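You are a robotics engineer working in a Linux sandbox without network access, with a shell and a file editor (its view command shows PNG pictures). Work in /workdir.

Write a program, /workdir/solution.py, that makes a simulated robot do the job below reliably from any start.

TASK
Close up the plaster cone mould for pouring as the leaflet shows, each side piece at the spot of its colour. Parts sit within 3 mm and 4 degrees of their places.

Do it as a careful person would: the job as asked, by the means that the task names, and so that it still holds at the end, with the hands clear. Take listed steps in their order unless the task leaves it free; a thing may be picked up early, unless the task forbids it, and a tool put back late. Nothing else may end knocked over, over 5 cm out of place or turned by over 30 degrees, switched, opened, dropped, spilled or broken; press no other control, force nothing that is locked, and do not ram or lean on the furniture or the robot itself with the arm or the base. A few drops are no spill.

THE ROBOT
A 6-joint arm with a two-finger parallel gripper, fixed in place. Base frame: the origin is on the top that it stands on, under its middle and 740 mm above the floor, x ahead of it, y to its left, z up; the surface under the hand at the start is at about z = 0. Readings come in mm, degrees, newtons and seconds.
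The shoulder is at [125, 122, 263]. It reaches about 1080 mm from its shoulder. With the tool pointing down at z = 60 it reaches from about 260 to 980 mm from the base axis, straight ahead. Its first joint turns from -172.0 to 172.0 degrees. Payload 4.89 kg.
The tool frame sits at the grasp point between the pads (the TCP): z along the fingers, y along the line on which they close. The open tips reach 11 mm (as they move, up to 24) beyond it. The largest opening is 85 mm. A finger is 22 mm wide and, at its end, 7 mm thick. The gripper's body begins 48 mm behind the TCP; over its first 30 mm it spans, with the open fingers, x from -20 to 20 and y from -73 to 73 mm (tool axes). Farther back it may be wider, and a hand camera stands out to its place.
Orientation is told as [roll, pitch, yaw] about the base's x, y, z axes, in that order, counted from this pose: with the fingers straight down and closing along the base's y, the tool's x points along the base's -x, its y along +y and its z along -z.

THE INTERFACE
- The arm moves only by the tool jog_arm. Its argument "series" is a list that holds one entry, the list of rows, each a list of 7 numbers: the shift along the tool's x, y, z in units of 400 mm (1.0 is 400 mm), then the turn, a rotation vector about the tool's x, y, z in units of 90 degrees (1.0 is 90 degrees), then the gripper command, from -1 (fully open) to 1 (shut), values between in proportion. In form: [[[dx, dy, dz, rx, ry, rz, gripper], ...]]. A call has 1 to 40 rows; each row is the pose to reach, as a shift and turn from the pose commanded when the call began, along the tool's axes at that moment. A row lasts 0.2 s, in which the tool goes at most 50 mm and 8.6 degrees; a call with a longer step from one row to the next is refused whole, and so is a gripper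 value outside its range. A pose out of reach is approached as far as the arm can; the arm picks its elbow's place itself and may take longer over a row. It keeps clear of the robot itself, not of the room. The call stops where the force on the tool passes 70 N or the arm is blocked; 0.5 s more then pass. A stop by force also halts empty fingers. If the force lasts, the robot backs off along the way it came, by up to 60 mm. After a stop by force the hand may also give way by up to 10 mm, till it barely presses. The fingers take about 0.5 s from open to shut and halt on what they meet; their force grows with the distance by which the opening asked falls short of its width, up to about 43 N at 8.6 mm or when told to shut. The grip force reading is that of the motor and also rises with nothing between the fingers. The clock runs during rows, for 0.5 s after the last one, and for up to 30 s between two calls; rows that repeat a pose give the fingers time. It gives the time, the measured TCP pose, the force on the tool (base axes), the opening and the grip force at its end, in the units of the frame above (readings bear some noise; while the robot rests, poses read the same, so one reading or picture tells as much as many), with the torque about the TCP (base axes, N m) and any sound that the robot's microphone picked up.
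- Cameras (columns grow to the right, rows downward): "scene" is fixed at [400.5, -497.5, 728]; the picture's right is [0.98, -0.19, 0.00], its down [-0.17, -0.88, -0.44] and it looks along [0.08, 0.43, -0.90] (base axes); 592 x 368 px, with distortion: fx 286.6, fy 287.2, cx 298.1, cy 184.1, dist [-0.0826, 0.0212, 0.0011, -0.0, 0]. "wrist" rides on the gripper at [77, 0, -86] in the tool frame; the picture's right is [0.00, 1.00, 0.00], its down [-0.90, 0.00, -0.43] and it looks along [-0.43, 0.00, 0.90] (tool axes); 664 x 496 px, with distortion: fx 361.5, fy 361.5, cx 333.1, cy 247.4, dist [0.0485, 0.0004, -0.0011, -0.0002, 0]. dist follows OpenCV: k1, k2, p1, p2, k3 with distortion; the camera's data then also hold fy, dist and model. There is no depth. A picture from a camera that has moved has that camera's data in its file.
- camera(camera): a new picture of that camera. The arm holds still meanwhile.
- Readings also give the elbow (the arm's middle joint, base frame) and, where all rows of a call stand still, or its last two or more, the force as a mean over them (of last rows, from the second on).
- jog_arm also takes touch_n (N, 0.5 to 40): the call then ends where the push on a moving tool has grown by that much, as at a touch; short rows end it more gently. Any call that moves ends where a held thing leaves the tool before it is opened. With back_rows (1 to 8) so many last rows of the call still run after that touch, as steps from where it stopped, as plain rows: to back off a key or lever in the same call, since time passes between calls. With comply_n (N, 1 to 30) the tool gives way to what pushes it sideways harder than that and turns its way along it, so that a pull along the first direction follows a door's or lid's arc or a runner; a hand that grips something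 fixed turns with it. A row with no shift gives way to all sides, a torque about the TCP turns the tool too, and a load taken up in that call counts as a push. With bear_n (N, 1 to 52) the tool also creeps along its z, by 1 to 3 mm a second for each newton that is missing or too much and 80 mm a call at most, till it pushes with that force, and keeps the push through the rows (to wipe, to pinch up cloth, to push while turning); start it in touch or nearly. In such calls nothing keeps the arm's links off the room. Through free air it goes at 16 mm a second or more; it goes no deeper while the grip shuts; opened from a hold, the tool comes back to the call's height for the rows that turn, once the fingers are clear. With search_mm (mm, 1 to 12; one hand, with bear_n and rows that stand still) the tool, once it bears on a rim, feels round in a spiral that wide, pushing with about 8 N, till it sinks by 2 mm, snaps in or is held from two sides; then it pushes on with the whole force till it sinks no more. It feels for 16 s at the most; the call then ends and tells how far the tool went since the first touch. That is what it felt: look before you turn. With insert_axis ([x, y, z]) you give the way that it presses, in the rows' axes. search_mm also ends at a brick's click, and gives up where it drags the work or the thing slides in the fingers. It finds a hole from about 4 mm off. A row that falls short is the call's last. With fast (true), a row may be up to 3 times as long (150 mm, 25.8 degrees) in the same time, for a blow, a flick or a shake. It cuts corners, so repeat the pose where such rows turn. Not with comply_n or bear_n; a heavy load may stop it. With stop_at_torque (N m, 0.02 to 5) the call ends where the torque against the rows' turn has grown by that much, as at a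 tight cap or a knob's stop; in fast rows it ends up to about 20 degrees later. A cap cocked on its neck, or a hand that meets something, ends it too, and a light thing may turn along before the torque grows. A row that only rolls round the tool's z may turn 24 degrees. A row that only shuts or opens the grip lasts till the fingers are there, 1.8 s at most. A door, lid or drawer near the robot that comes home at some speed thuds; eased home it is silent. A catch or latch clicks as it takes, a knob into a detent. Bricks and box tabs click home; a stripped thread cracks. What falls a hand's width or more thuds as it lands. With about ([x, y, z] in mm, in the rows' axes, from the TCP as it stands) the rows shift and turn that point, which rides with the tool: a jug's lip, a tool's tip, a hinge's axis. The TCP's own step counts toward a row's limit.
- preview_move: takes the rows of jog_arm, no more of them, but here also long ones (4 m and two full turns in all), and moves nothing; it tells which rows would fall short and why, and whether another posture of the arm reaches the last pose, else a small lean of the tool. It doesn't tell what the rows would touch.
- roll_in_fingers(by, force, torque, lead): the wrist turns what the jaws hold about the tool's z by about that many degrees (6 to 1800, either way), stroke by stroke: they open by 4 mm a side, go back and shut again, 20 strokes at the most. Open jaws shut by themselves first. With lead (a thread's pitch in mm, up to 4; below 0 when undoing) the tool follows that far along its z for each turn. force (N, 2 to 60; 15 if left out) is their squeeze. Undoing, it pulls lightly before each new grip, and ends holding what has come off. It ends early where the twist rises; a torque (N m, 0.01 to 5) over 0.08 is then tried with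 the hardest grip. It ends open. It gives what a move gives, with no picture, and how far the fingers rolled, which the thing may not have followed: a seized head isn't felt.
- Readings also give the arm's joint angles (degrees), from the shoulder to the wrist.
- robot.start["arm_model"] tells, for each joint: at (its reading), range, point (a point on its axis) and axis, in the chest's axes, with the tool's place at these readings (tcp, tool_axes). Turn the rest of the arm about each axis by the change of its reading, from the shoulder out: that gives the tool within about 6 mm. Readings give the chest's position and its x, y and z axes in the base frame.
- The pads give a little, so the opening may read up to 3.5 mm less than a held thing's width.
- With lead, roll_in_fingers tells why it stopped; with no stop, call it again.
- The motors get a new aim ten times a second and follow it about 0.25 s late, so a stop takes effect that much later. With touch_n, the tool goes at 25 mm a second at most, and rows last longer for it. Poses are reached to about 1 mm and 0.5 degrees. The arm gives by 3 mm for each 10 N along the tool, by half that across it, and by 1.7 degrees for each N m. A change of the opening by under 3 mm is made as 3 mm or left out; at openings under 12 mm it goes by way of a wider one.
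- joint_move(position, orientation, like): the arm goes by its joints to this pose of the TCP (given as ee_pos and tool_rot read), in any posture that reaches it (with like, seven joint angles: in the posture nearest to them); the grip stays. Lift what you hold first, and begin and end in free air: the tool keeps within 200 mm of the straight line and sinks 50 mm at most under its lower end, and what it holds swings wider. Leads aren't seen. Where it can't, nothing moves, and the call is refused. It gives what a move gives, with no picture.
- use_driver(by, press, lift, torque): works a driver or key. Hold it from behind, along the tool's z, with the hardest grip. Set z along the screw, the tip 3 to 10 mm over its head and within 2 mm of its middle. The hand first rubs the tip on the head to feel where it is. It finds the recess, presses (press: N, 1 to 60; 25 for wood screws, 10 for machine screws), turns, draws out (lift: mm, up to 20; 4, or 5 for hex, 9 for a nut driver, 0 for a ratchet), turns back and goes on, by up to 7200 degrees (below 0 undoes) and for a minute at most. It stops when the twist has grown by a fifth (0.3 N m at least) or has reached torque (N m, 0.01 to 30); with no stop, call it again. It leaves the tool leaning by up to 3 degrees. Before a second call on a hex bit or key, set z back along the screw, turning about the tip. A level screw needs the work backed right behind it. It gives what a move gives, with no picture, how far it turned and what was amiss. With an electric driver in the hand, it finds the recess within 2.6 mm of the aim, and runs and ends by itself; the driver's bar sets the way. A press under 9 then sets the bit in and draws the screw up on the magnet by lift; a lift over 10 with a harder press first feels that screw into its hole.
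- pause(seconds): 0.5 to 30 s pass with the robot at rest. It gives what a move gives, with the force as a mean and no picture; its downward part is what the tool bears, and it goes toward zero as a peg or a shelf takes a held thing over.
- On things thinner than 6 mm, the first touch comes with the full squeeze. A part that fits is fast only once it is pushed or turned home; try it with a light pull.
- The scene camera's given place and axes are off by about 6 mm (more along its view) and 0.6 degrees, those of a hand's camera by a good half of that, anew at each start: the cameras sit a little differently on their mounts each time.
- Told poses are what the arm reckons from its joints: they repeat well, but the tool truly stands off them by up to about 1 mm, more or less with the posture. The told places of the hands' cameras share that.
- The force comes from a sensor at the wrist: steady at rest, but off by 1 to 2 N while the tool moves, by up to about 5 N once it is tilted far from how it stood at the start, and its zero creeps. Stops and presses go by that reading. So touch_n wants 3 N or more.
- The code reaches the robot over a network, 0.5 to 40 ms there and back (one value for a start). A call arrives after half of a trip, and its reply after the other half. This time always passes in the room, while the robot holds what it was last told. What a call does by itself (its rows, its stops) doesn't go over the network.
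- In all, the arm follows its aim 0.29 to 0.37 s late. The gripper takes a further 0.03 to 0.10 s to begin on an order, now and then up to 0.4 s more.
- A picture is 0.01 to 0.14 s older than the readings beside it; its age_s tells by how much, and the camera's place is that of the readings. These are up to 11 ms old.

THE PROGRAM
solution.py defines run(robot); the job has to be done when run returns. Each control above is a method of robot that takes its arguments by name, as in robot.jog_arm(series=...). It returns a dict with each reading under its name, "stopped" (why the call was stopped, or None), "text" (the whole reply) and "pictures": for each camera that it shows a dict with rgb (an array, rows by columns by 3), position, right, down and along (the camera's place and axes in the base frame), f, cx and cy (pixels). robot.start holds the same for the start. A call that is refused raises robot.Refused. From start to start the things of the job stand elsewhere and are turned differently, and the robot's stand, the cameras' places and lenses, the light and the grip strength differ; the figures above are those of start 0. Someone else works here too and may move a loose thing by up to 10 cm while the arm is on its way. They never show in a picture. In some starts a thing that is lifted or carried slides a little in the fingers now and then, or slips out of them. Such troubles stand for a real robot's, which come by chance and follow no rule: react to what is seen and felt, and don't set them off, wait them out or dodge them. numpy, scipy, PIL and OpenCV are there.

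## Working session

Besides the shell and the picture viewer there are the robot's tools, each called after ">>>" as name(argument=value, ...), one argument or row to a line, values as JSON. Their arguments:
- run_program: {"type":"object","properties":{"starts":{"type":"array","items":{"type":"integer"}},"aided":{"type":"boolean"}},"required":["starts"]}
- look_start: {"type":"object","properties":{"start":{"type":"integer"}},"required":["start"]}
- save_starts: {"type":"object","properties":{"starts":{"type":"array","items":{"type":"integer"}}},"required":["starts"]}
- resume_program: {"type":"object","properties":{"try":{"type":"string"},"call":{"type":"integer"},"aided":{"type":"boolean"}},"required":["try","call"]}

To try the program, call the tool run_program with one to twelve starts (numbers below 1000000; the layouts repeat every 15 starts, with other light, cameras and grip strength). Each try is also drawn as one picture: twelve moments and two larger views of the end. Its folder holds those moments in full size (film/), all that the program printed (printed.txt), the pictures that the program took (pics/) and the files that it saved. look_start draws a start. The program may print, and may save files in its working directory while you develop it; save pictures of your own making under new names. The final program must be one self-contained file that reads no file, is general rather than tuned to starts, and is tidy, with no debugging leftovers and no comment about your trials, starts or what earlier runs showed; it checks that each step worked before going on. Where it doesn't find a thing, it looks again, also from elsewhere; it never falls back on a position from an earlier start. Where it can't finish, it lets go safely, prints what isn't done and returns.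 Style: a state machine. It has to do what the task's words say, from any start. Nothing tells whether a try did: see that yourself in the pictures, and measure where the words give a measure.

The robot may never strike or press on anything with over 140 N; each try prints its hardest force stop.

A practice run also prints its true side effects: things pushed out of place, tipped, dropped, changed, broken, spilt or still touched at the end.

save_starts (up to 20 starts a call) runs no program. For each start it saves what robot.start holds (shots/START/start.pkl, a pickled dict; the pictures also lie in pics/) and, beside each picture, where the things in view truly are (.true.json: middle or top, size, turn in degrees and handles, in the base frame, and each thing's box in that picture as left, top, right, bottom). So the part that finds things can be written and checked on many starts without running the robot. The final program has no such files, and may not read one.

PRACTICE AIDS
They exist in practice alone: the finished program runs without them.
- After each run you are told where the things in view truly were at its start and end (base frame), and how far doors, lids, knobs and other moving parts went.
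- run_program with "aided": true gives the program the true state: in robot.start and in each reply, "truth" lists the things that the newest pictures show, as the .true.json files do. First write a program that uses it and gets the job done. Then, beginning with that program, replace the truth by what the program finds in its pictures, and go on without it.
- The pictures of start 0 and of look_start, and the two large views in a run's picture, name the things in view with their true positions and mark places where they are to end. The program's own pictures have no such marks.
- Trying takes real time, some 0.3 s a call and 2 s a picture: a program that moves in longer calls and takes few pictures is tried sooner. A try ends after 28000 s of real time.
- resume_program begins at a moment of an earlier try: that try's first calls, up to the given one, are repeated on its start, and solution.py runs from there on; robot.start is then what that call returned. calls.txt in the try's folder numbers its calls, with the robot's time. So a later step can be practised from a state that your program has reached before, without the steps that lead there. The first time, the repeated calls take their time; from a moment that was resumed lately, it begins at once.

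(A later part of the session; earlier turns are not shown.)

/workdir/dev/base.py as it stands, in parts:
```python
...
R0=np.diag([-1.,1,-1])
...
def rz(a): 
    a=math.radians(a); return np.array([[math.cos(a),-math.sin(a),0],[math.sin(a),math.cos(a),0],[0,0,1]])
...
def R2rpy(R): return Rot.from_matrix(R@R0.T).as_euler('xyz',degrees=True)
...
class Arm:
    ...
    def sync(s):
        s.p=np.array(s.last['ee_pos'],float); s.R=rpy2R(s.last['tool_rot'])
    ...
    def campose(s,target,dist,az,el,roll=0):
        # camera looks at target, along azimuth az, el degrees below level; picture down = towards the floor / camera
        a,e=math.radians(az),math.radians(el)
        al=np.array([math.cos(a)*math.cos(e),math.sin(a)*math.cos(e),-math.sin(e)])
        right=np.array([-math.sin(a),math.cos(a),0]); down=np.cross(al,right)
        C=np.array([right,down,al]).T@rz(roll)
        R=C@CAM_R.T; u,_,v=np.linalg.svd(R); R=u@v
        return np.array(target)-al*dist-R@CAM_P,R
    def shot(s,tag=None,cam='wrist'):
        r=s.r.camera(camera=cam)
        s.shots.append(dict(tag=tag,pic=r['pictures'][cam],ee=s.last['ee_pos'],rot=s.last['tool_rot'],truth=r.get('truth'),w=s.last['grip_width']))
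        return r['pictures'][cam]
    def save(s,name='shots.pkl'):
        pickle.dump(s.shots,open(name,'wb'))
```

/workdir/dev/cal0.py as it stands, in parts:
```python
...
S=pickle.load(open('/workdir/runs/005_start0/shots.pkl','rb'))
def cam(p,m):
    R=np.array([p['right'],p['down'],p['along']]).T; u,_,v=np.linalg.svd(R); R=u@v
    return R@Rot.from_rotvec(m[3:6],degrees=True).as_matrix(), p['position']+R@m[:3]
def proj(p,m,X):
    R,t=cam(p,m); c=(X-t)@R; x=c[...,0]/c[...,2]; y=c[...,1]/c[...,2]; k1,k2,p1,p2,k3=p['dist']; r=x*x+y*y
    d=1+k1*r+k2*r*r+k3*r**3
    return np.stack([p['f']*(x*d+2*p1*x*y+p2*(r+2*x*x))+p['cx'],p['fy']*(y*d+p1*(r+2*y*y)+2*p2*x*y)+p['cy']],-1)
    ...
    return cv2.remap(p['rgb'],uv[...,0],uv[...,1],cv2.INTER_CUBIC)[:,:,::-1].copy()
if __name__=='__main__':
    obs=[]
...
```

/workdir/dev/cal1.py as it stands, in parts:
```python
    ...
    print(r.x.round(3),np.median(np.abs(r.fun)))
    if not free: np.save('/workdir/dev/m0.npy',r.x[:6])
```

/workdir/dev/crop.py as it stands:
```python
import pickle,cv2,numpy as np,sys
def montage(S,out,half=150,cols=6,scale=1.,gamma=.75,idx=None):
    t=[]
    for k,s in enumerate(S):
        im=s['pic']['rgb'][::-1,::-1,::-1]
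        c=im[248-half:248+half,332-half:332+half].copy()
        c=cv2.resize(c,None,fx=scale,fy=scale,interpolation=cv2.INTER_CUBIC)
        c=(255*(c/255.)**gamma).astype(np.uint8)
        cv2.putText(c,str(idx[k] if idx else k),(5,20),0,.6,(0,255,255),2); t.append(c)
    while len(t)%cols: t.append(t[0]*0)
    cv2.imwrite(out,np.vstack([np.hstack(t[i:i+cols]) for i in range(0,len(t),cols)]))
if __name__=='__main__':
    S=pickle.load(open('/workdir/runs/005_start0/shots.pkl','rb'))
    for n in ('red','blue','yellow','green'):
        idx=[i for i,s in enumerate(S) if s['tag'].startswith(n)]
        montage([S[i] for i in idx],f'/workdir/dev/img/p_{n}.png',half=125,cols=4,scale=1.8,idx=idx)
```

View /workdir/dev/img/z.png

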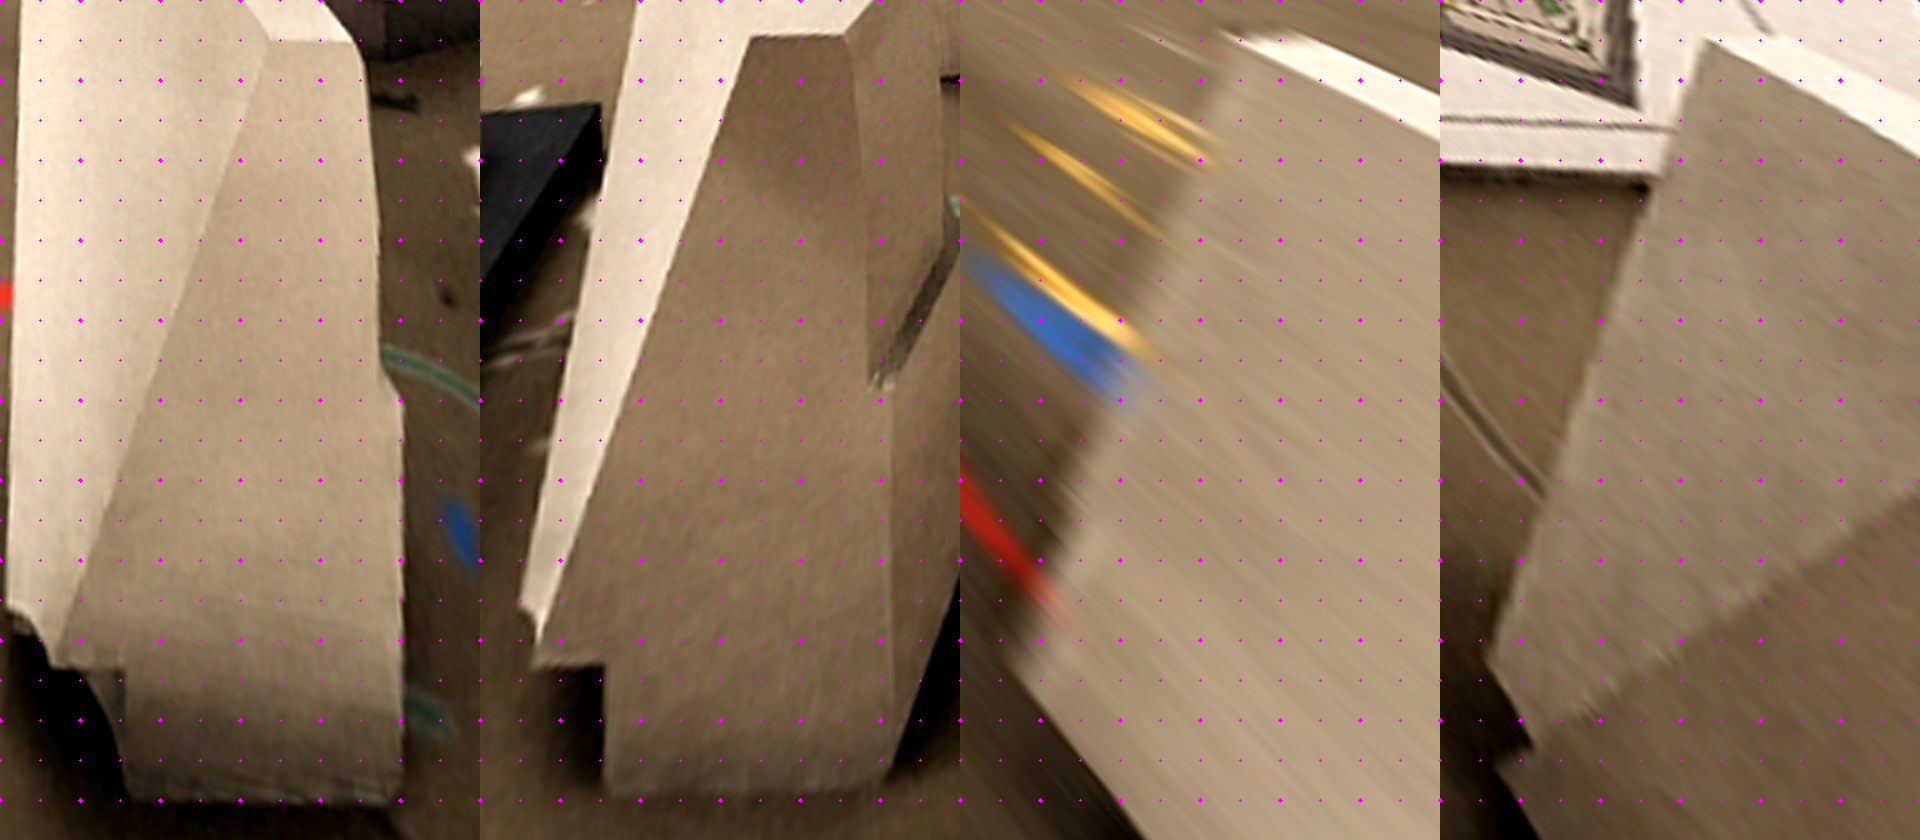

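```bash
mkdir -p /workdir/src; cd /workdir/src; cat > 10_geometry.py <<'E'
# ---------------------------------------------------------------- geometry

X, Y, Z = np.eye(3)


def unit(v):
    v = np.asarray(v, float)
    return v / np.maximum(np.linalg.norm(v, axis=-1, keepdims=True), 1e-12)


def turn(rotvec):
    """Rotation matrix of a rotation vector in degrees."""
    return cv2.Rodrigues(np.radians(np.asarray(rotvec, float)))[0]


def rotvec_of(matrix):
    return Rotation.from_matrix(matrix[:3, :3]).as_rotvec(degrees=True)


def frame(at=(0, 0, 0), axes=None):
    pose = np.eye(4)
    pose[:3, 3] = at
    if axes is not None:
        pose[:3, :3] = axes
    return pose


def inverse(pose):
    return frame(-pose[:3, :3].T @ pose[:3, 3], pose[:3, :3].T)


def carry(pose, points):
    return np.asarray(points, float) @ pose[:3, :3].T + pose[:3, 3]


def shifted(pose, by):
    return frame(pose[:3, 3] + by, pose[:3, :3])


def heading(degrees):
    return np.array([math.cos(math.radians(degrees)), math.sin(math.radians(degrees)), 0.0])


def bearing(v):
    return math.degrees(math.atan2(v[1], v[0]))


def angle_between(a, b):
    return math.degrees(math.acos(np.clip(unit(a) @ unit(b), -1, 1)))


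def wrapped(degrees):
    return (degrees + 180) % 360 - 180


def rotation_onto(a, b):
    """The least rotation that takes direction a to direction b."""
    axis = np.cross(a, b)
    if np.linalg.norm(axis) < 1e-9:
        axis = np.cross(a, X if abs(unit(a)[0]) < 0.9 else Y)
    return turn(unit(axis) * angle_between(a, b))


E
cat > 20_mesh.py <<'E'
# ---------------------------------------------------------------- meshes

class Mesh:
    """Triangles of a solid, with sample points on the edges that a picture can show."""

    def __init__(self):
        self.vertices = np.zeros((0, 3))
        self.faces = []
        self.face_tones = []

    def add(self, points, faces, tone):
        first = len(self.vertices)
        self.vertices = np.vstack([self.vertices, np.reshape(points, (-1, 3))])
        self.faces += [[first + i for i in face] for face in faces]
        self.face_tones += [tone] * len(faces)
        return self

    def sweep(self, grid, tone, full_turn=True):
        """grid[i][j]: point j of a closed profile (up outside, down inside) at station i."""
        n, m = np.shape(grid)[:2]
        faces = [[i * m + j, (i + 1) % n * m + j, (i + 1) % n * m + (j + 1) % m, i * m + (j + 1) % m]
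                 for i in range(n if full_turn else n - 1) for j in range(m)]
        if not full_turn:
            for j in range(m // 2 - 1):
                quad = [j, j + 1, m - 2 - j, m - 1 - j]
                faces += [quad, [(n - 1) * m + k for k in quad[::-1]]]
        return self.add(grid, faces, tone)

    def lathe(self, profile, tone, sides=40):
        swell = 2 / (1 + math.cos(math.pi / sides))
        return self.sweep([[heading(360 * i / sides) * r * swell + Z * z for r, z in profile]
                           for i in range(sides)], tone)

    def box(self, low, high, tone):
        corners = list(itertools.product(*zip(low, high)))
        faces = [[0, 1, 3, 2], [4, 6, 7, 5], [0, 4, 5, 1], [2, 3, 7, 6], [0, 2, 6, 4], [1, 5, 7, 3]]
        return self.add(corners, faces, tone)

    def spot(self, middle, normal, radius, tone):
        axes = rotation_onto(Z, normal)
        rim = [middle + axes @ (heading(15 * i) * radius * 1.004 + 0.1 * Z) for i in range(24)]
        return self.add(rim, [list(range(24))], tone)

    def finish(self, spacing=2.5):
        v = self.vertices
        normals = unit([np.cross(v[f], v[np.roll(f, -1)]).sum(axis=0) for f in self.faces])
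        fans = [(f[0], f[k], f[k + 1], i) for i, f in enumerate(self.faces) for k in range(1, len(f) - 1)]
        fans = np.array(fans)
        self.triangles = v[fans[:, :3]]
        self.normals = normals[fans[:, 3]]
        self.tones = np.array(self.face_tones)[fans[:, 3]]
        neighbours = {}
        for i, face in enumerate(self.faces):
            for a, b in zip(face, np.roll(face, -1)):
                neighbours.setdefault((min(a, b), max(a, b)), []).append(i)
        samples = []
        for (a, b), sides in neighbours.items():
            length = np.linalg.norm(v[b] - v[a])
            bend = angle_between(normals[sides[0]], normals[sides[-1]]) if len(sides) > 1 else 180
            if bend > 0.5 and length > 0.5:
                n = max(1, round(length / spacing))
                samples += [(a, b, sides[0], sides[-1], (k + 0.5) / n, bend > 25) for k in range(n)]
        a, b, left, right, part, crease = np.array(samples).T
        a, b, left, right = (k.astype(int) for k in (a, b, left, right))
        self.sample_at = (a, b, part[:, None])
        self.points = v[a] + (v[b] - v[a]) * part[:, None]
        self.tangents = unit(v[b] - v[a])
        self.sides = normals[left], normals[right]
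        self.crease = crease > 0
        self.painted = left == right
        self.middle = (v.min(axis=0) + v.max(axis=0)) / 2
        self.radius = np.linalg.norm(v - self.middle, axis=1).max()
        return self

    def cast(self, eye, points):
        """For the rays from eye through points: the triangle met first (or -1) and how far
        along the way to the point that is."""
        front = np.flatnonzero(((eye - self.triangles[:, 0]) * self.normals).sum(axis=1) > 1e-3)
        a, b, c = (self.triangles[front] - eye).transpose(1, 0, 2)
        volume = (a * np.cross(b, c)).sum(axis=1)[:, None]
        volume[np.abs(volume) < 1e-6] = -1e-6
        rays = points - eye
        u, v, w = (rays @ (np.cross(p, q) / volume).T for p, q in ((b, c), (c, a), (a, b)))
        nearness = np.where((u >= 0) & (v >= 0) & (w >= 0), u + v + w, 0)
        if not nearness.size:
            return np.full(len(points), -1), np.full(len(points), np.inf)
        best = nearness.argmax(axis=1)
        nearest = nearness[np.arange(len(points)), best]
        return np.where(nearest > 0, front[best], -1), 1 / np.maximum(nearest, 1e-9)

    def hides(self, eye, points, slack=0.7):
        way = np.linalg.norm(points - eye, axis=1)
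        return self.cast(eye, points)[1] < 1 - slack / way

    def visible_edges(self, eye):
        """Indices of the samples on creases and on the silhouette, as seen from eye."""
        towards = unit(eye - self.points)
        left, right = ((towards * side).sum(axis=1) for side in self.sides)
        shown = np.flatnonzero(self.crease & (np.maximum(left, right) > 0.08) | (left * right < 0))
        return shown[~self.hides(eye, self.points[shown])]


E
cat > 00_head.py <<'E'
import itertools
import math

import cv2
import numpy as np
from scipy import ndimage
from scipy.spatial import ConvexHull
from scipy.spatial.transform import Rotation

E
cd /workdir/dev; cat > shapefit.py <<'E'
import pickle,sys
for f in ('00_head','10_geometry','20_mesh'): exec(open(f'/workdir/src/{f}.py').read())
from cal0 import proj,cam,S
from scipy.optimize import least_squares
m0=np.load('/workdir/dev/m0.npy')
def peaks(p,uv,n,R):
    img=p.setdefault('_f',cv2.GaussianBlur(p['rgb'].astype(np.float32),(0,0),.6))
    s=np.arange(-R-1,R+1.01,.5); t=np.stack([-n[:,1],n[:,0]],1); prof=0
    for k in (-1.5,0,1.5):
        q=(uv[:,None]+s[None,:,None]*n[:,None]+k*t[:,None]).astype(np.float32)
        prof=prof+cv2.remap(img,q[...,0],q[...,1],cv2.INTER_LINEAR)/3
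    g=np.linalg.norm(prof[:,2:]-prof[:,:-2],axis=2); s=s[1:-1]
    pk=(g[:,1:-1]>=g[:,:-2])&(g[:,1:-1]>g[:,2:])
    sc=np.where(pk,g[:,1:-1],0)*np.exp(-.5*(s[1:-1]/(R*.6))**2); k=sc.argmax(1)+1; i=np.arange(len(k))
    a,b,c=g[i,k-1],g[i,k],g[i,k+1]
    return s[k]+.25*(a-c)/np.minimum(a-2*b+c,-1e-6),np.where(sc.max(1)>0,b,0)
def fit(build,par,objs,fixed=(),Rs=(5,4,3,2.5,2,2),out=None,show=()):
    # objs: (key,[x,y,yaw],views)
    names=[k for k in par if k not in fixed]; poses=np.array([o[1]+[0.] for o in objs],float); m=m0.copy()
    pose=lambda q:frame([q[0],q[1],q[3]+.2],turn(Z*q[2]))
    for R in Rs:
        J=[];r=[];W=[];tiles=[]
        for oi,(key,_,views) in enumerate(objs):
            M=build(par,key).finish(); a,b,f=M.sample_at; dP=[]
            for k in names:
                v=build({**par,k:par[k]+.01},key).vertices; dP.append((v[a]+(v[b]-v[a])*f-M.points)/.01)
            T=pose(poses[oi])
            for vi in views:
                p=S[vi]['pic']; eye=cam(p,m)[1]; idx=M.visible_edges(carry(inverse(T),eye))
                P=M.points[idx]; uv=proj(p,m,carry(T,P)); t=proj(p,m,carry(T,P+.1*M.tangents[idx]))-uv; t=unit(t); n=np.stack([-t[:,1],t[:,0]],1)
                d,g=peaks(p,uv,n,R); j=np.zeros((len(P),len(names)+4*len(objs)))
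                for k in range(len(names)): j[:,k]=((proj(p,m,carry(T,P+.01*dP[k][idx]))-uv)*n).sum(1)/.01
                for k in range(3):
                    q=poses[oi].copy(); q[k]+=.01; j[:,len(names)+4*oi+k]=((proj(p,m,carry(pose(q),P))-uv)*n).sum(1)/.01
                J.append(j); r.append(d); W.append(np.where(g>3,g/(g+10),0))
                if vi in show:
                    lo=np.floor(uv.min(0)).astype(int)-8; sz=int(np.ptp(uv,axis=0).max())+16; s=600/sz
                    im=cv2.warpAffine(p['rgb'][:,:,::-1],np.array([[s,0,-s*lo[0]],[0,s,-s*lo[1]]]),(600,600),flags=cv2.INTER_CUBIC); im=(255*(im/255.)**.75).astype(np.uint8)
                    for u in (uv-lo)*s: cv2.circle(im,(int(u[0]*8),int(u[1]*8)),7,(255,0,255),-1,cv2.LINE_AA,3)
                    tiles.append(im[::-1,::-1])
        J=np.vstack(J);r=np.concatenate(r);W=np.concatenate(W);x=np.zeros(J.shape[1])
        for _ in range(8):
            e=r-J@x; w=W/(1+(e/(.2*R))**2); x=np.linalg.solve(J.T@(J*w[:,None])+np.eye(len(x))*2,J.T@(w*r))
        for k,dx in zip(names,x): par[k]+=dx
        poses+=x[len(names):].reshape(-1,4)
    print({k:round(float(v),2) for k,v in par.items()},'med',np.median(np.abs(e[W>0])).round(3)); print(poses.round(2))
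    if out: cv2.imwrite(out,np.hstack(tiles) if len(tiles)<4 else np.vstack([np.hstack(tiles[:len(tiles)//2]),np.hstack(tiles[len(tiles)//2:])]))
    return par,poses
def piece(p,key):
    q=['red','blue','yellow','green'].index(key); a0=p[f'a{q}']; a1=p[f'a{(q+1)%4}']+(360 if q==3 else 0); mid=45+90*q
    lev=[(0,p['w0'],p['c0'],p['rn']),(p['zb'],p['w1'],p['c1'],p['rn']),(p['zn']-.01,p['w1'],p['c1'],p['rn']),(p['zn'],p['w1'],p['c1'],None),(p['z1'],p['w1'],p['c1'],None),(p['z2'],p['w2'],p['c2'],None),(p['z3'],p['w2b'],p['c2b'],None),(p['H'],p['w3'],p['c3'],None)]
    outer=[];inner=[];Rq=turn(Z*90*q)
    for z,w,c,r in lev:
        r=r or p['r0']+(p['r1']-p['r0'])*(z-p['zn'])/(p['H']-p['zn']); k=c*2**.5-w
        b0,b1=np.radians([a0-90*q,a1-90*q]); g=p['gap']
        cs=np.array([[w,w*np.tan(b0)+g],[w,k],[k,w],[w/np.tan(b1)+g,w]]); u=np.arange(13)/4
        outer.append(np.c_[np.interp(u,range(4),cs[:,0]),np.interp(u,range(4),cs[:,1]),np.full(13,z)]@Rq.T)
        an=np.linspace(b0+g/r,b1-g/r,13); inner.append(np.c_[r*np.cos(an),r*np.sin(an),np.full(13,z)]@Rq.T)
    M=Mesh().sweep(np.array(outer+inner[::-1]).transpose(1,0,2),0,False)
    M.spot(heading(mid)*p['sr']+Z*p['H'],Z,p['s1'],1); M.spot(heading(mid)*p['c1']+Z*p['sz'],heading(mid),p['s2'],1)
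    return M
if __name__=='__main__':
    par=dict(a0=-13,a1=96,a2=192.5,a3=264.5,w0=49,c0=59,zb=2,w1=50,c1=60,zn=16.5,rn=15.6,z1=50,z2=53,w2=47.3,c2=57,w2b=47.3,c2b=57,z3=72,w3=44.4,c3=53.3,r0=6.3,r1=33.5,H=95,gap=.2,sr=43,s1=7.5,s2=9,sz=25)
    objs=[]
    for key,spot,yaw,v in (('red',(282.31,-310.48),-79,range(39,50)),('blue',(599.42,-434.28),-45,range(6,17)),('yellow',(691.74,-252.61),-152,range(17,28)),('green',(279.68,-434.67),-153,range(28,39))):
        q=['red','blue','yellow','green'].index(key); o=np.array([*spot,0])-43*heading(yaw+45+90*q); objs.append((key,[o[0],o[1],yaw],list(v)))
    fit(piece,par,objs,Rs=(6,5,4,3,3,2.5,2,2,2),out='img/z.png',show=(9,7,30,33,40,18))
E
time python3 shapefit.py
```

```text
{'a0': -14.11, 'a1': 96.0, 'a2': 192.01, 'a3': 263.99, 'w0': 47.79, 'c0': 58.27, 'zb': 3.04, 'w1': 50.16, 'c1': 60.31, 'zn': 16.55, 'rn': 15.96, 'z1': 50.08, 'z2': 50.15, 'w2': 47.19, 'c2': 56.74, 'w2b': 46.93, 'c2b': 56.42, 'z3': 80.1, 'w3': 44.38, 'c3': 53.23, 'r0': 6.6, 'r1': 34.12, 'H': 95.1, 'gap': 0.38, 'sr': 43.69, 's1': 7.45, 's2': 8.96, 'sz': 28.01} med 0.235
[[ 246.   -286.22  -78.73    0.  ]
 [ 599.35 -477.94  -45.12    0.  ]
 [ 678.96 -294.42 -151.97    0.  ]
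 [ 321.24 -448.39 -153.22    0.  ]]
real	0m4.468s
user	0m5.364s
sys	0m0.382s
```

View /workdir/dev/img/z.png

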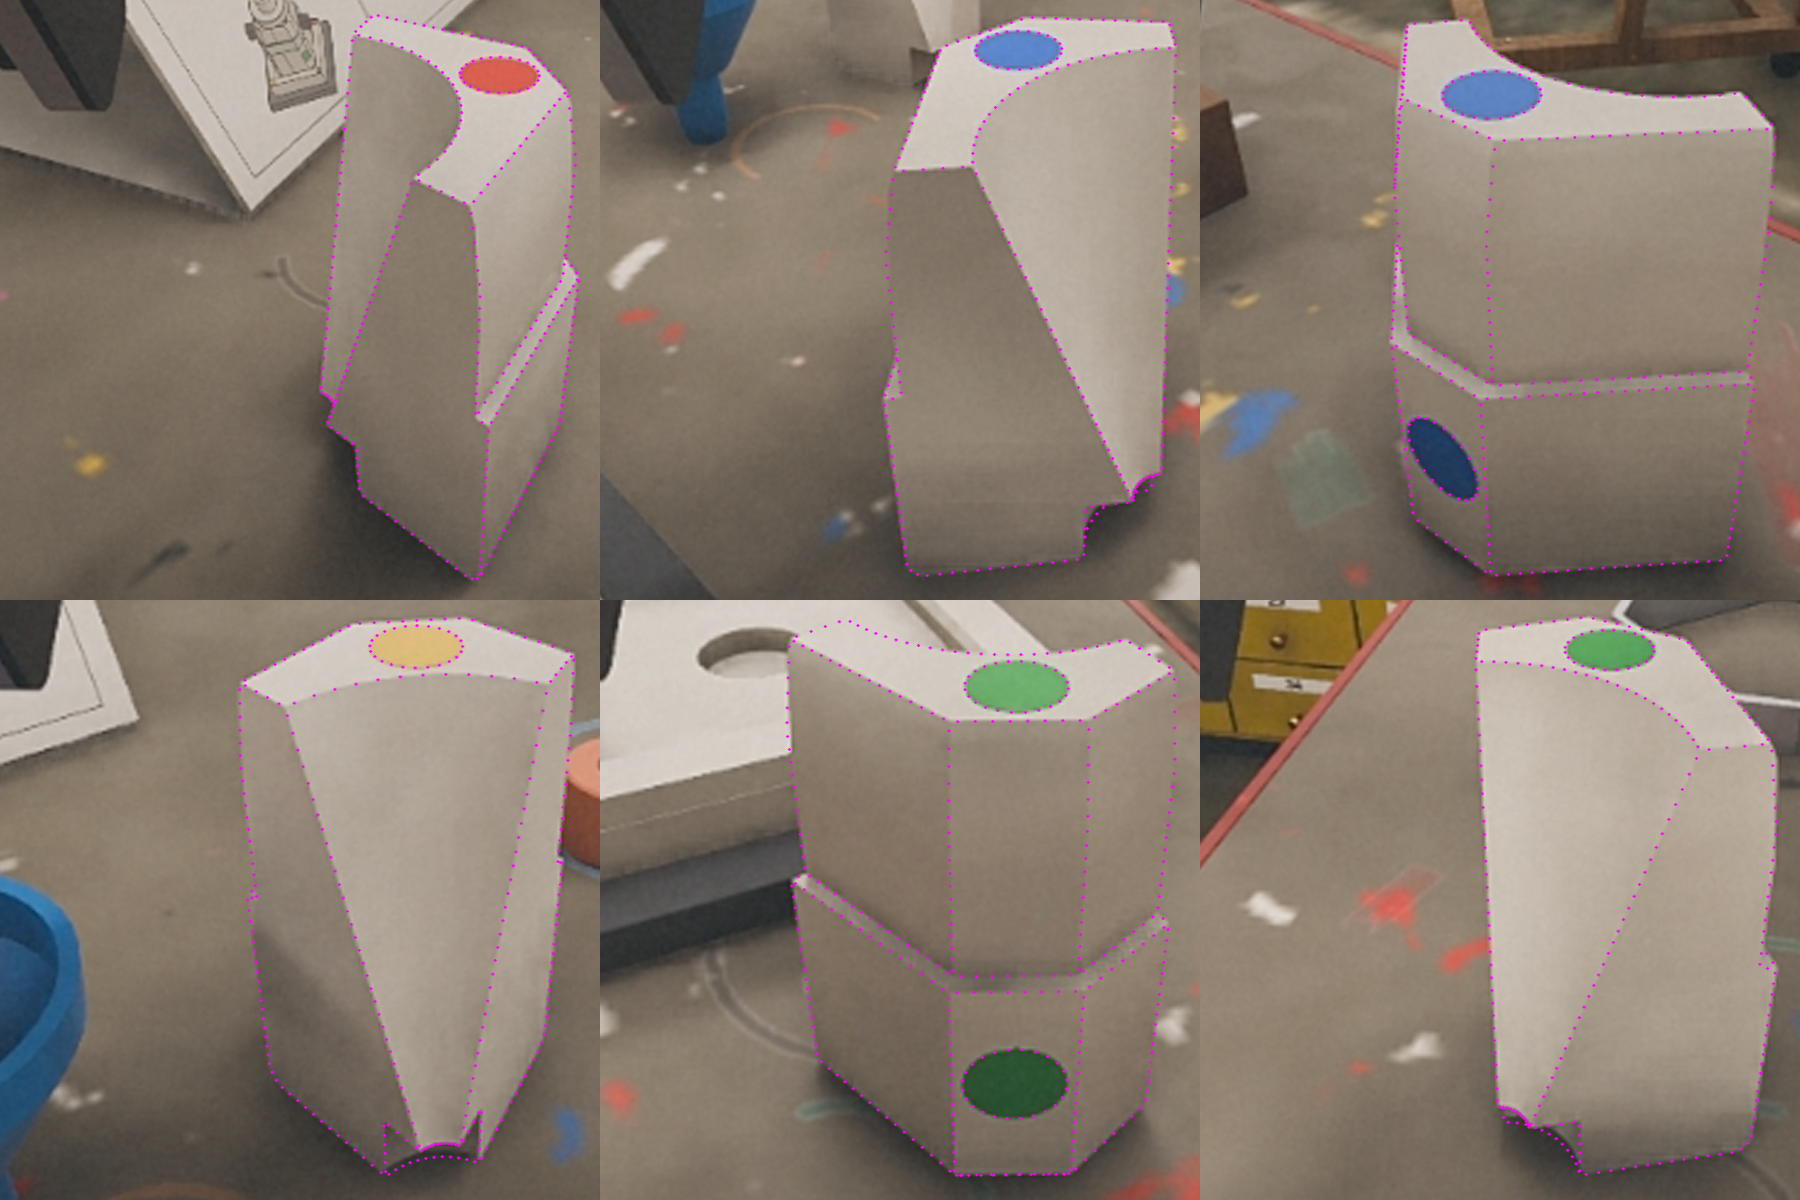

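```bash
cd /workdir/dev; cat > shapefit2.py <<'E'
from shapefit import *
def square(w,z): return [[w,-w,z],[w,w,z],[-w,w,z],[-w,-w,z]]
def foot(p,key):
    M=Mesh().box((-p['pw'],-p['pw'],0),(p['pw'],p['pw'],p['pz']),2)
    prof=[(p['w'],p['pz']),(p['w'],p['H']),(p['i2'],p['H']),(p['i1'],p['z2']),(p['i1'],p['fz'])]
    M.sweep(np.array([square(*q) for q in prof]).transpose(1,0,2),0)
    M.lathe([(p['hr'],p['fz']),(p['hr'],p['hz']),(0.1,p['hz']),(0.1,p['pz']+1),(p['hr']+25,p['pz']+1),(p['hr']+25,p['fz']-.01)],0)
    for q in range(4): M.spot(heading(45+90*q)*p['sr']*2**.5+Z*p['H'],Z,p['s'],1)
    return M
def octagon(w,c,z):
    k=c*2**.5-w
    return [turn(Z*90*q)@v for q in range(4) for v in ([w,k,z],[k,w,z])]
def hoop(p,key):
    prof=[(p['wo'],p['co'],0),(p['wo'],p['co'],p['H']),(p['wi'],p['ci'],p['H']),(p['wi'],p['ci'],p['zc']),(p['wb'],p['cb'],0)]
    M=Mesh().sweep(np.array([octagon(*q) for q in prof]).transpose(1,0,2),0)
    M.box((p['wo'],-p['lw'],p['l0']),(p['L'],p['lw'],p['l1']),2).box((-p['L'],-p['lw'],p['l0']),(-p['wo'],p['lw'],p['l1']),2)
    return M
def lathe(prof): return lambda p,key: Mesh().lathe([(p.get(r,r) if isinstance(r,str) else r,p[z] if isinstance(z,str) else z) for r,z in prof],0)
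tiles=[]
def go(*a,**k):
    fit(*a,out='img/t.png',**k); tiles.append(cv2.imread('img/t.png'))
go(foot,dict(pw=85,pz=12,w=68,H=36,i2=54,i1=51.5,z2=32,fz=26,hr=16,hz=18,sr=60,s=6.5),[('f',[435.1,-413.4,-173.4],range(6))],show=(0,5),Rs=(6,5,4,3,3,2.5,2,2,2))
go(hoop,dict(wo=51,co=61,wi=48,ci=57.5,H=18,zc=4,wb=49,cb=59,lw=9,l0=1,l1=17,L=78),[('h',[91,-403,-49],range(50,56))],show=(50,53),Rs=(6,5,4,3,3,2.5,2,2,2))
go(lathe([(30,0),(31,'z0'),('R','z0'),('R','z1'),('R2','z2'),('K','z2'),('K','H'),('b2','H'),('b','z3'),('b',0)]),dict(z0=6,R=44,z1=16,R2=43,z2=18,K=21,H=36,b2=9.5,b=7.5,z3=33),[('c',[926,-334,0],range(68,73))],show=(69,71),Rs=(6,5,4,3,3,2.5,2,2,2))
go(lathe([('s0',0),('s1','z1'),('R','z2'),('R','H'),('Ri','H'),('Ri','z3'),('si','z4'),('si',0)]),dict(s0=6,s1=7,z1=22,R=27.5,z2=52,H=62,Ri=24.5,z3=52,si=4,z4=23),[('c',[602,-262,0],range(56,62))],show=(58,),Rs=(6,5,4,3,3,2.5,2,2,2))
go(lathe([('R',0),('R','H'),('Ri','H'),(1,6),(1,0)]),dict(R=15,H=24,Ri=6.3),[('c',[771,-205,0],range(62,68))],show=(63,),Rs=(6,5,4,3,3,2.5,2,2,2))
o=np.hstack(tiles); cv2.imwrite('img/z.png',cv2.resize(np.vstack([o[:,:2400],o[:,2400:]]),None,fx=.8,fy=.8,interpolation=cv2.INTER_AREA))
E
time python3 shapefit2.py
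```

```text
{'pw': 84.73, 'pz': 14.32, 'w': 67.99, 'H': 36.23, 'i2': 52.87, 'i1': 51.91, 'z2': 32.2, 'fz': 27.26, 'hr': 15.59, 'hz': 20.03, 'sr': 60.13, 's': 6.69} med 0.284
[[ 435.1  -413.36 -173.43    0.  ]]
{'wo': 50.84, 'co': 61.12, 'wi': 47.72, 'ci': 57.39, 'H': 18.03, 'zc': 10.92, 'wb': 48.84, 'cb': 58.05, 'lw': 7.96, 'l0': 1.53, 'l1': 18.15, 'L': 77.64} med 0.25
[[  90.36 -403.31  -49.43    0.  ]]
{'z0': 6.11, 'R': 43.98, 'z1': 16.67, 'R2': 43.95, 'z2': 17.01, 'K': 21.0, 'H': 36.08, 'b2': 10.0, 'b': 8.54, 'z3': 33.89} med 0.307
[[ 9.2512e+02 -3.3500e+02 -8.6000e-01  0.0000e+00]]
{'s0': 6.47, 's1': 10.18, 'z1': 22.11, 'R': 25.89, 'z2': 48.41, 'H': 62.06, 'Ri': 25.87, 'z3': 50.86, 'si': 4.42, 'z4': 22.66} med 0.294
[[ 6.0176e+02 -2.6215e+02 -1.1000e-01  0.0000e+00]]
{'R': 14.86, 'H': 23.63, 'Ri': 6.3} med 0.305
[[ 7.7024e+02 -2.0509e+02 -2.0000e-02  0.0000e+00]]
real	0m4.602s
user	0m6.451s
sys	0m0.620s
```

View /workdir/dev/img/z.png

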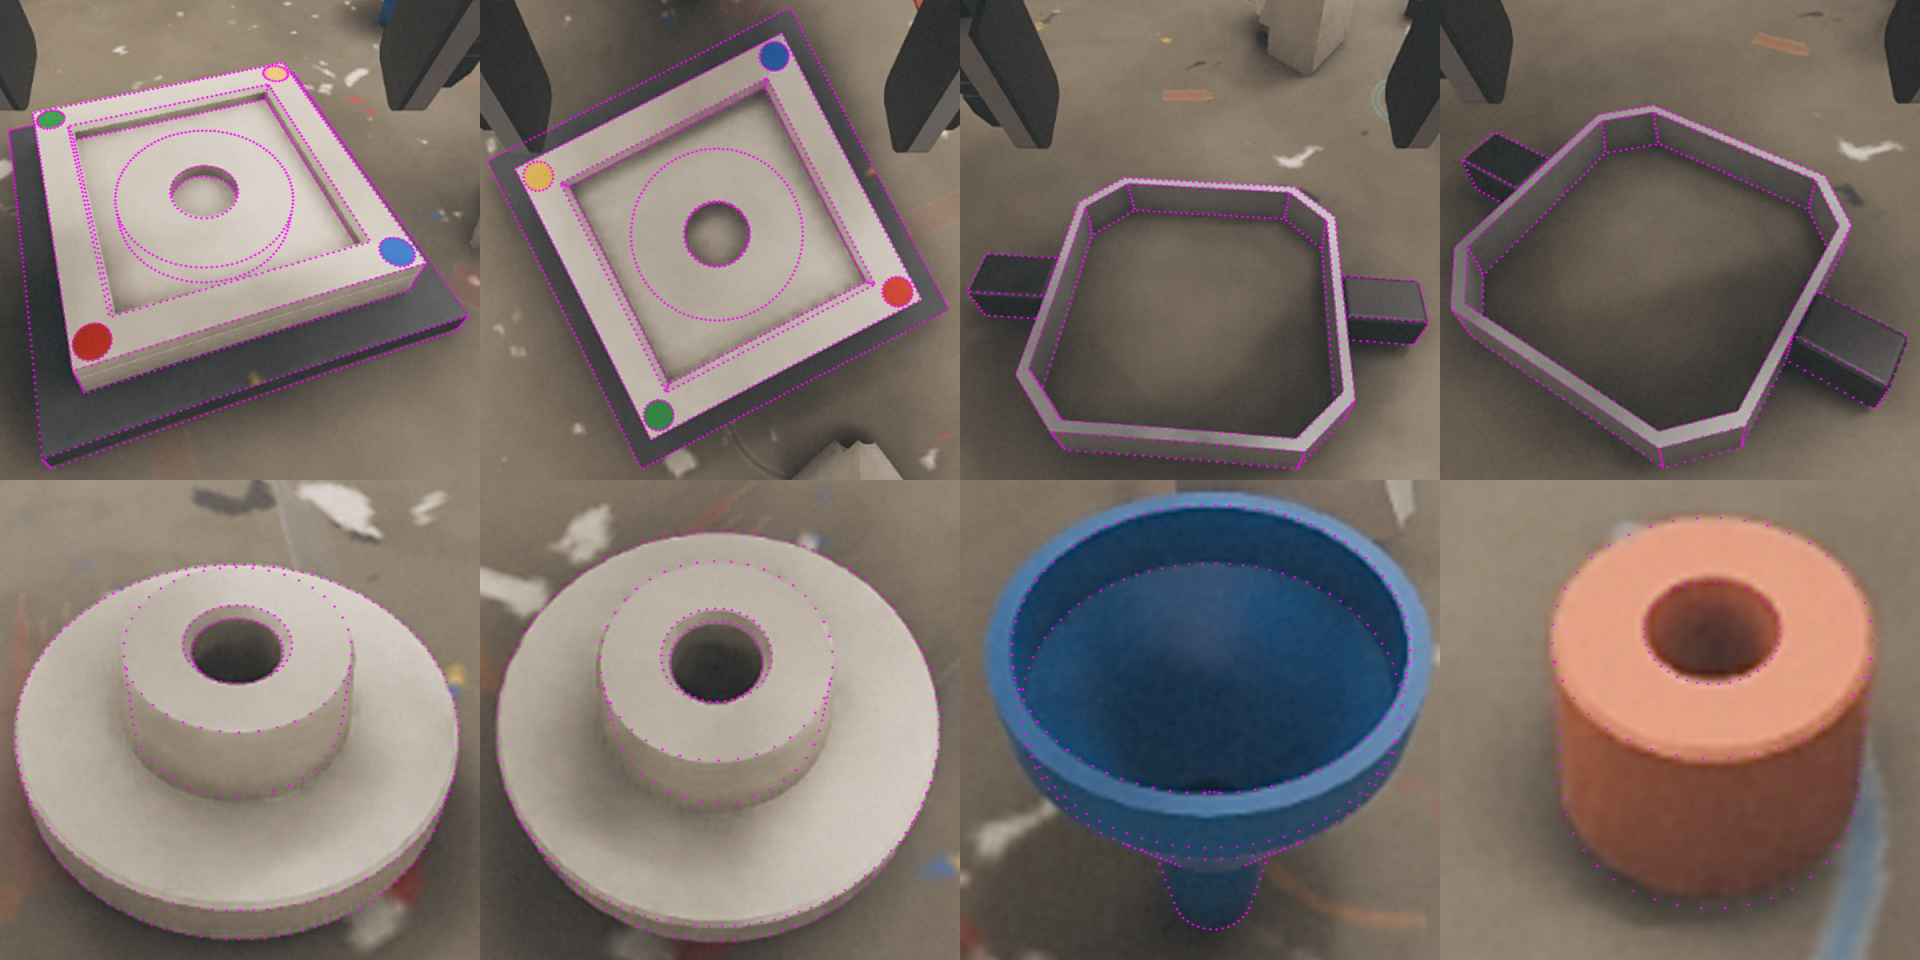

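```bash
cd /workdir; cat > dev/ex3.py <<'E'
def run(robot):
    a=Arm(robot)
    T={t['name']:t for t in robot.start['truth']}
    def view(tag,c,dist,az,el,up=False):
        p,R=a.campose(c,dist,az,el)
        if up:
            a.go([a.p[0],a.p[1],max(a.p[2],230)]); a.go([p[0],p[1],max(230,p[2])],R)
        a.go(p,R,hold=2); e=np.array(a.last['ee_pos'])-p
        if np.abs(e).max()>3: print('short',tag,az,el,e,a.last['joint angles']); a.sync()
        a.shot(tag)
    c=np.array([271,472,28.])
    for az,el in ((11,28),(56,35),(101,45),(101,85),(11,70),(-50,50)): view('foot',c,165,az,el,True)
    c=np.array([442,702,20.])
    for az,el in ((0,80),(60,60),(100,45),(130,80)): view('funnel',c,160,az,el,True)
    c=np.array([185,800,14.])
    view('cover',c,170,20,45,True)
    view('cover',c,170,20,20)
    view('cover',c,170,20,10)
    a.go([a.p[0],a.p[1],250]); a.go([420,300,250],rz(30)@R0,hold=2)
    a.shot('sc','scene')
    a.go([271,472,75],rz(30)@R0,hold=2)
    for g in (-1,-.6,-.2,0,.2,.4,.6,.8,1):
        a.go(a.p,g=g,hold=4); print(g,a.last['grip_width'],a.last['grip_force']); a.shot('grip')
    a.go([271,472,200],g=-1)
    a.go([450,250,200],rz(30)@R0)
    p,R=a.campose([223,500,728],500,132,-25); print(p,R2rpy(R))
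    a.go([450,250,250],rz(130)@R0)
    p,R=a.campose([223,500,500],400,130,0); a.go([450,250,400],R,hold=2); print(a.last['text']); a.shot('up')
    a.save()
E
cat dev/base.py dev/ex3.py > solution.py
```

```text
(no output)
```

>>> run_program(
  starts=[13],
  aided=true,
)

```text
start 13: the program ran to its end; ended at 103 s after 75 calls; force stops 0; side effects: none; picture: runs/006_start13/film.png
truly, at the start (base frame, mm): mould foot middle [271.0, 472.0, 18.0], turned 101.0 degrees; mould tip insert middle [427.0, 518.0, 12.0], turned 20.0 degrees; red spotted mould piece middle [232.0, 265.0, 48.0], turned 177.0 degrees; blue spotted mould piece middle [307.0, 664.0, 48.0], turned 36.0 degrees; yellow spotted mould piece middle [226.0, 637.0, 48.0], turned -83.0 degrees; green spotted mould piece middle [336.0, 244.0, 48.0], turned 33.0 degrees; mould hoop middle [357.0, 45.0, 9.0], turned 71.0 degrees; mould cover middle [185.0, 800.0, 18.0], turned -99.0 degrees; pouring funnel middle [442.0, 702.0, 17.0], turned -178.0 degrees
truly, at the end (base frame, mm): mould foot middle [271.0, 472.0, 18.0], turned 101.0 degrees; mould tip insert middle [427.0, 518.0, 12.0], turned 20.0 degrees; red spotted mould piece middle [232.0, 265.0, 48.0], turned 177.0 degrees; blue spotted mould piece middle [307.0, 664.0, 48.0], turned 36.0 degrees; yellow spotted mould piece middle [226.0, 637.0, 48.0], turned -83.0 degrees; green spotted mould piece middle [336.0, 244.0, 48.0], turned 33.0 degrees; mould hoop middle [357.0, 45.0, 9.0], turned 71.0 degrees; mould cover middle [185.0, 800.0, 18.0], turned -99.0 degrees; pouring funnel middle [442.0, 702.0, 17.0], turned -178.0 degrees
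STOP t: 66.4
ee_pos: [139.7, 783.4, 60.7]
tool_rot: [0.0, -48.3, 20.1]
wrist_force: [-0.9, -1.2, 1.2]
torque: [0.06, 0.04, 0.06]
grip_width: 85.1
grip_force: 0.0
joint angles: [86.5, 59.7, 0.0, 79.5, 163.4, 133.1, 56.6]
elbow: [75.9, 367.1, 477.0]
joints allow a turn about the tool's z of: [110.0, -230.0]
the forearm leant on something, up to 30 N
chest position: [0.1, -0.1, 262.9]
chest axes: [[1.0, 0.0, 0.0], [0.0, 1.0, 0.0], [0.0, 0.0, 1.0]]
stops so far: 1
stopped in row 3: the arm was blocked; the commanded pose is now the measured one
short cover 20 10 [4.22104815 1.4241875  4.34419124] [86.5, 59.7, 0.0, 79.5, 163.4, 133.1, 56.6]
-1 85.1 0.0
-0.6 68.0 0.0
-0.2 51.3 0.0
0 43.1 0.1
0.2 34.1 0.1
0.4 25.3 0.1
0.6 17.2 0.1
0.8 8.4 0.1
1 0.0 26.8
[468.26615687 227.60433671 593.00480236] [-3.94388781e-13 -8.95445378e+01  1.32000000e+02]
t: 102.5
ee_pos: [450.6, 250.9, 399.8]
tool_rot: [-0.2, -64.4, 130.4]
wrist_force: [-1.8, 0.1, 0.3]
mean force: [-2.09, 0.42, 0.99]
torque: [0.04, -0.18, -0.15]
grip_width: 85.1
grip_force: 0.0
joint angles: [-5.4, 11.5, 0.0, 92.1, 47.4, 50.9, -157.2]
elbow: [144.9, -0.9, 680.1]
joints allow a turn about the tool's z of: [330.0, -10.0]
chest position: [0.1, -0.1, 262.9]
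chest axes: [[1.0, 0.0, 0.0], [0.0, 1.0, 0.0], [0.0, 0.0, 1.0]]
stops so far: 1
```

```bash
cd /workdir; python3 - <<'E'
import sys; sys.path.insert(0,'dev')
from crop import *
S=pickle.load(open('/workdir/runs/006_start13/shots.pkl','rb'))
idx=[0,2,6,7,8,9,11,12]
montage([S[i] for i in idx],'dev/img/z.png',half=120,cols=4,scale=1.9,idx=idx)
t=[cv2.resize((255*(S[i]['pic']['rgb'][:,:,::-1]/255.)**.6).astype(np.uint8),(664,496)) for i in (14,17,19,22,13,23)]
cv2.imwrite('dev/img/z2.png',np.vstack([np.hstack(t[:3]),np.hstack(t[3:])]))
E
```

```text
(no output)
```

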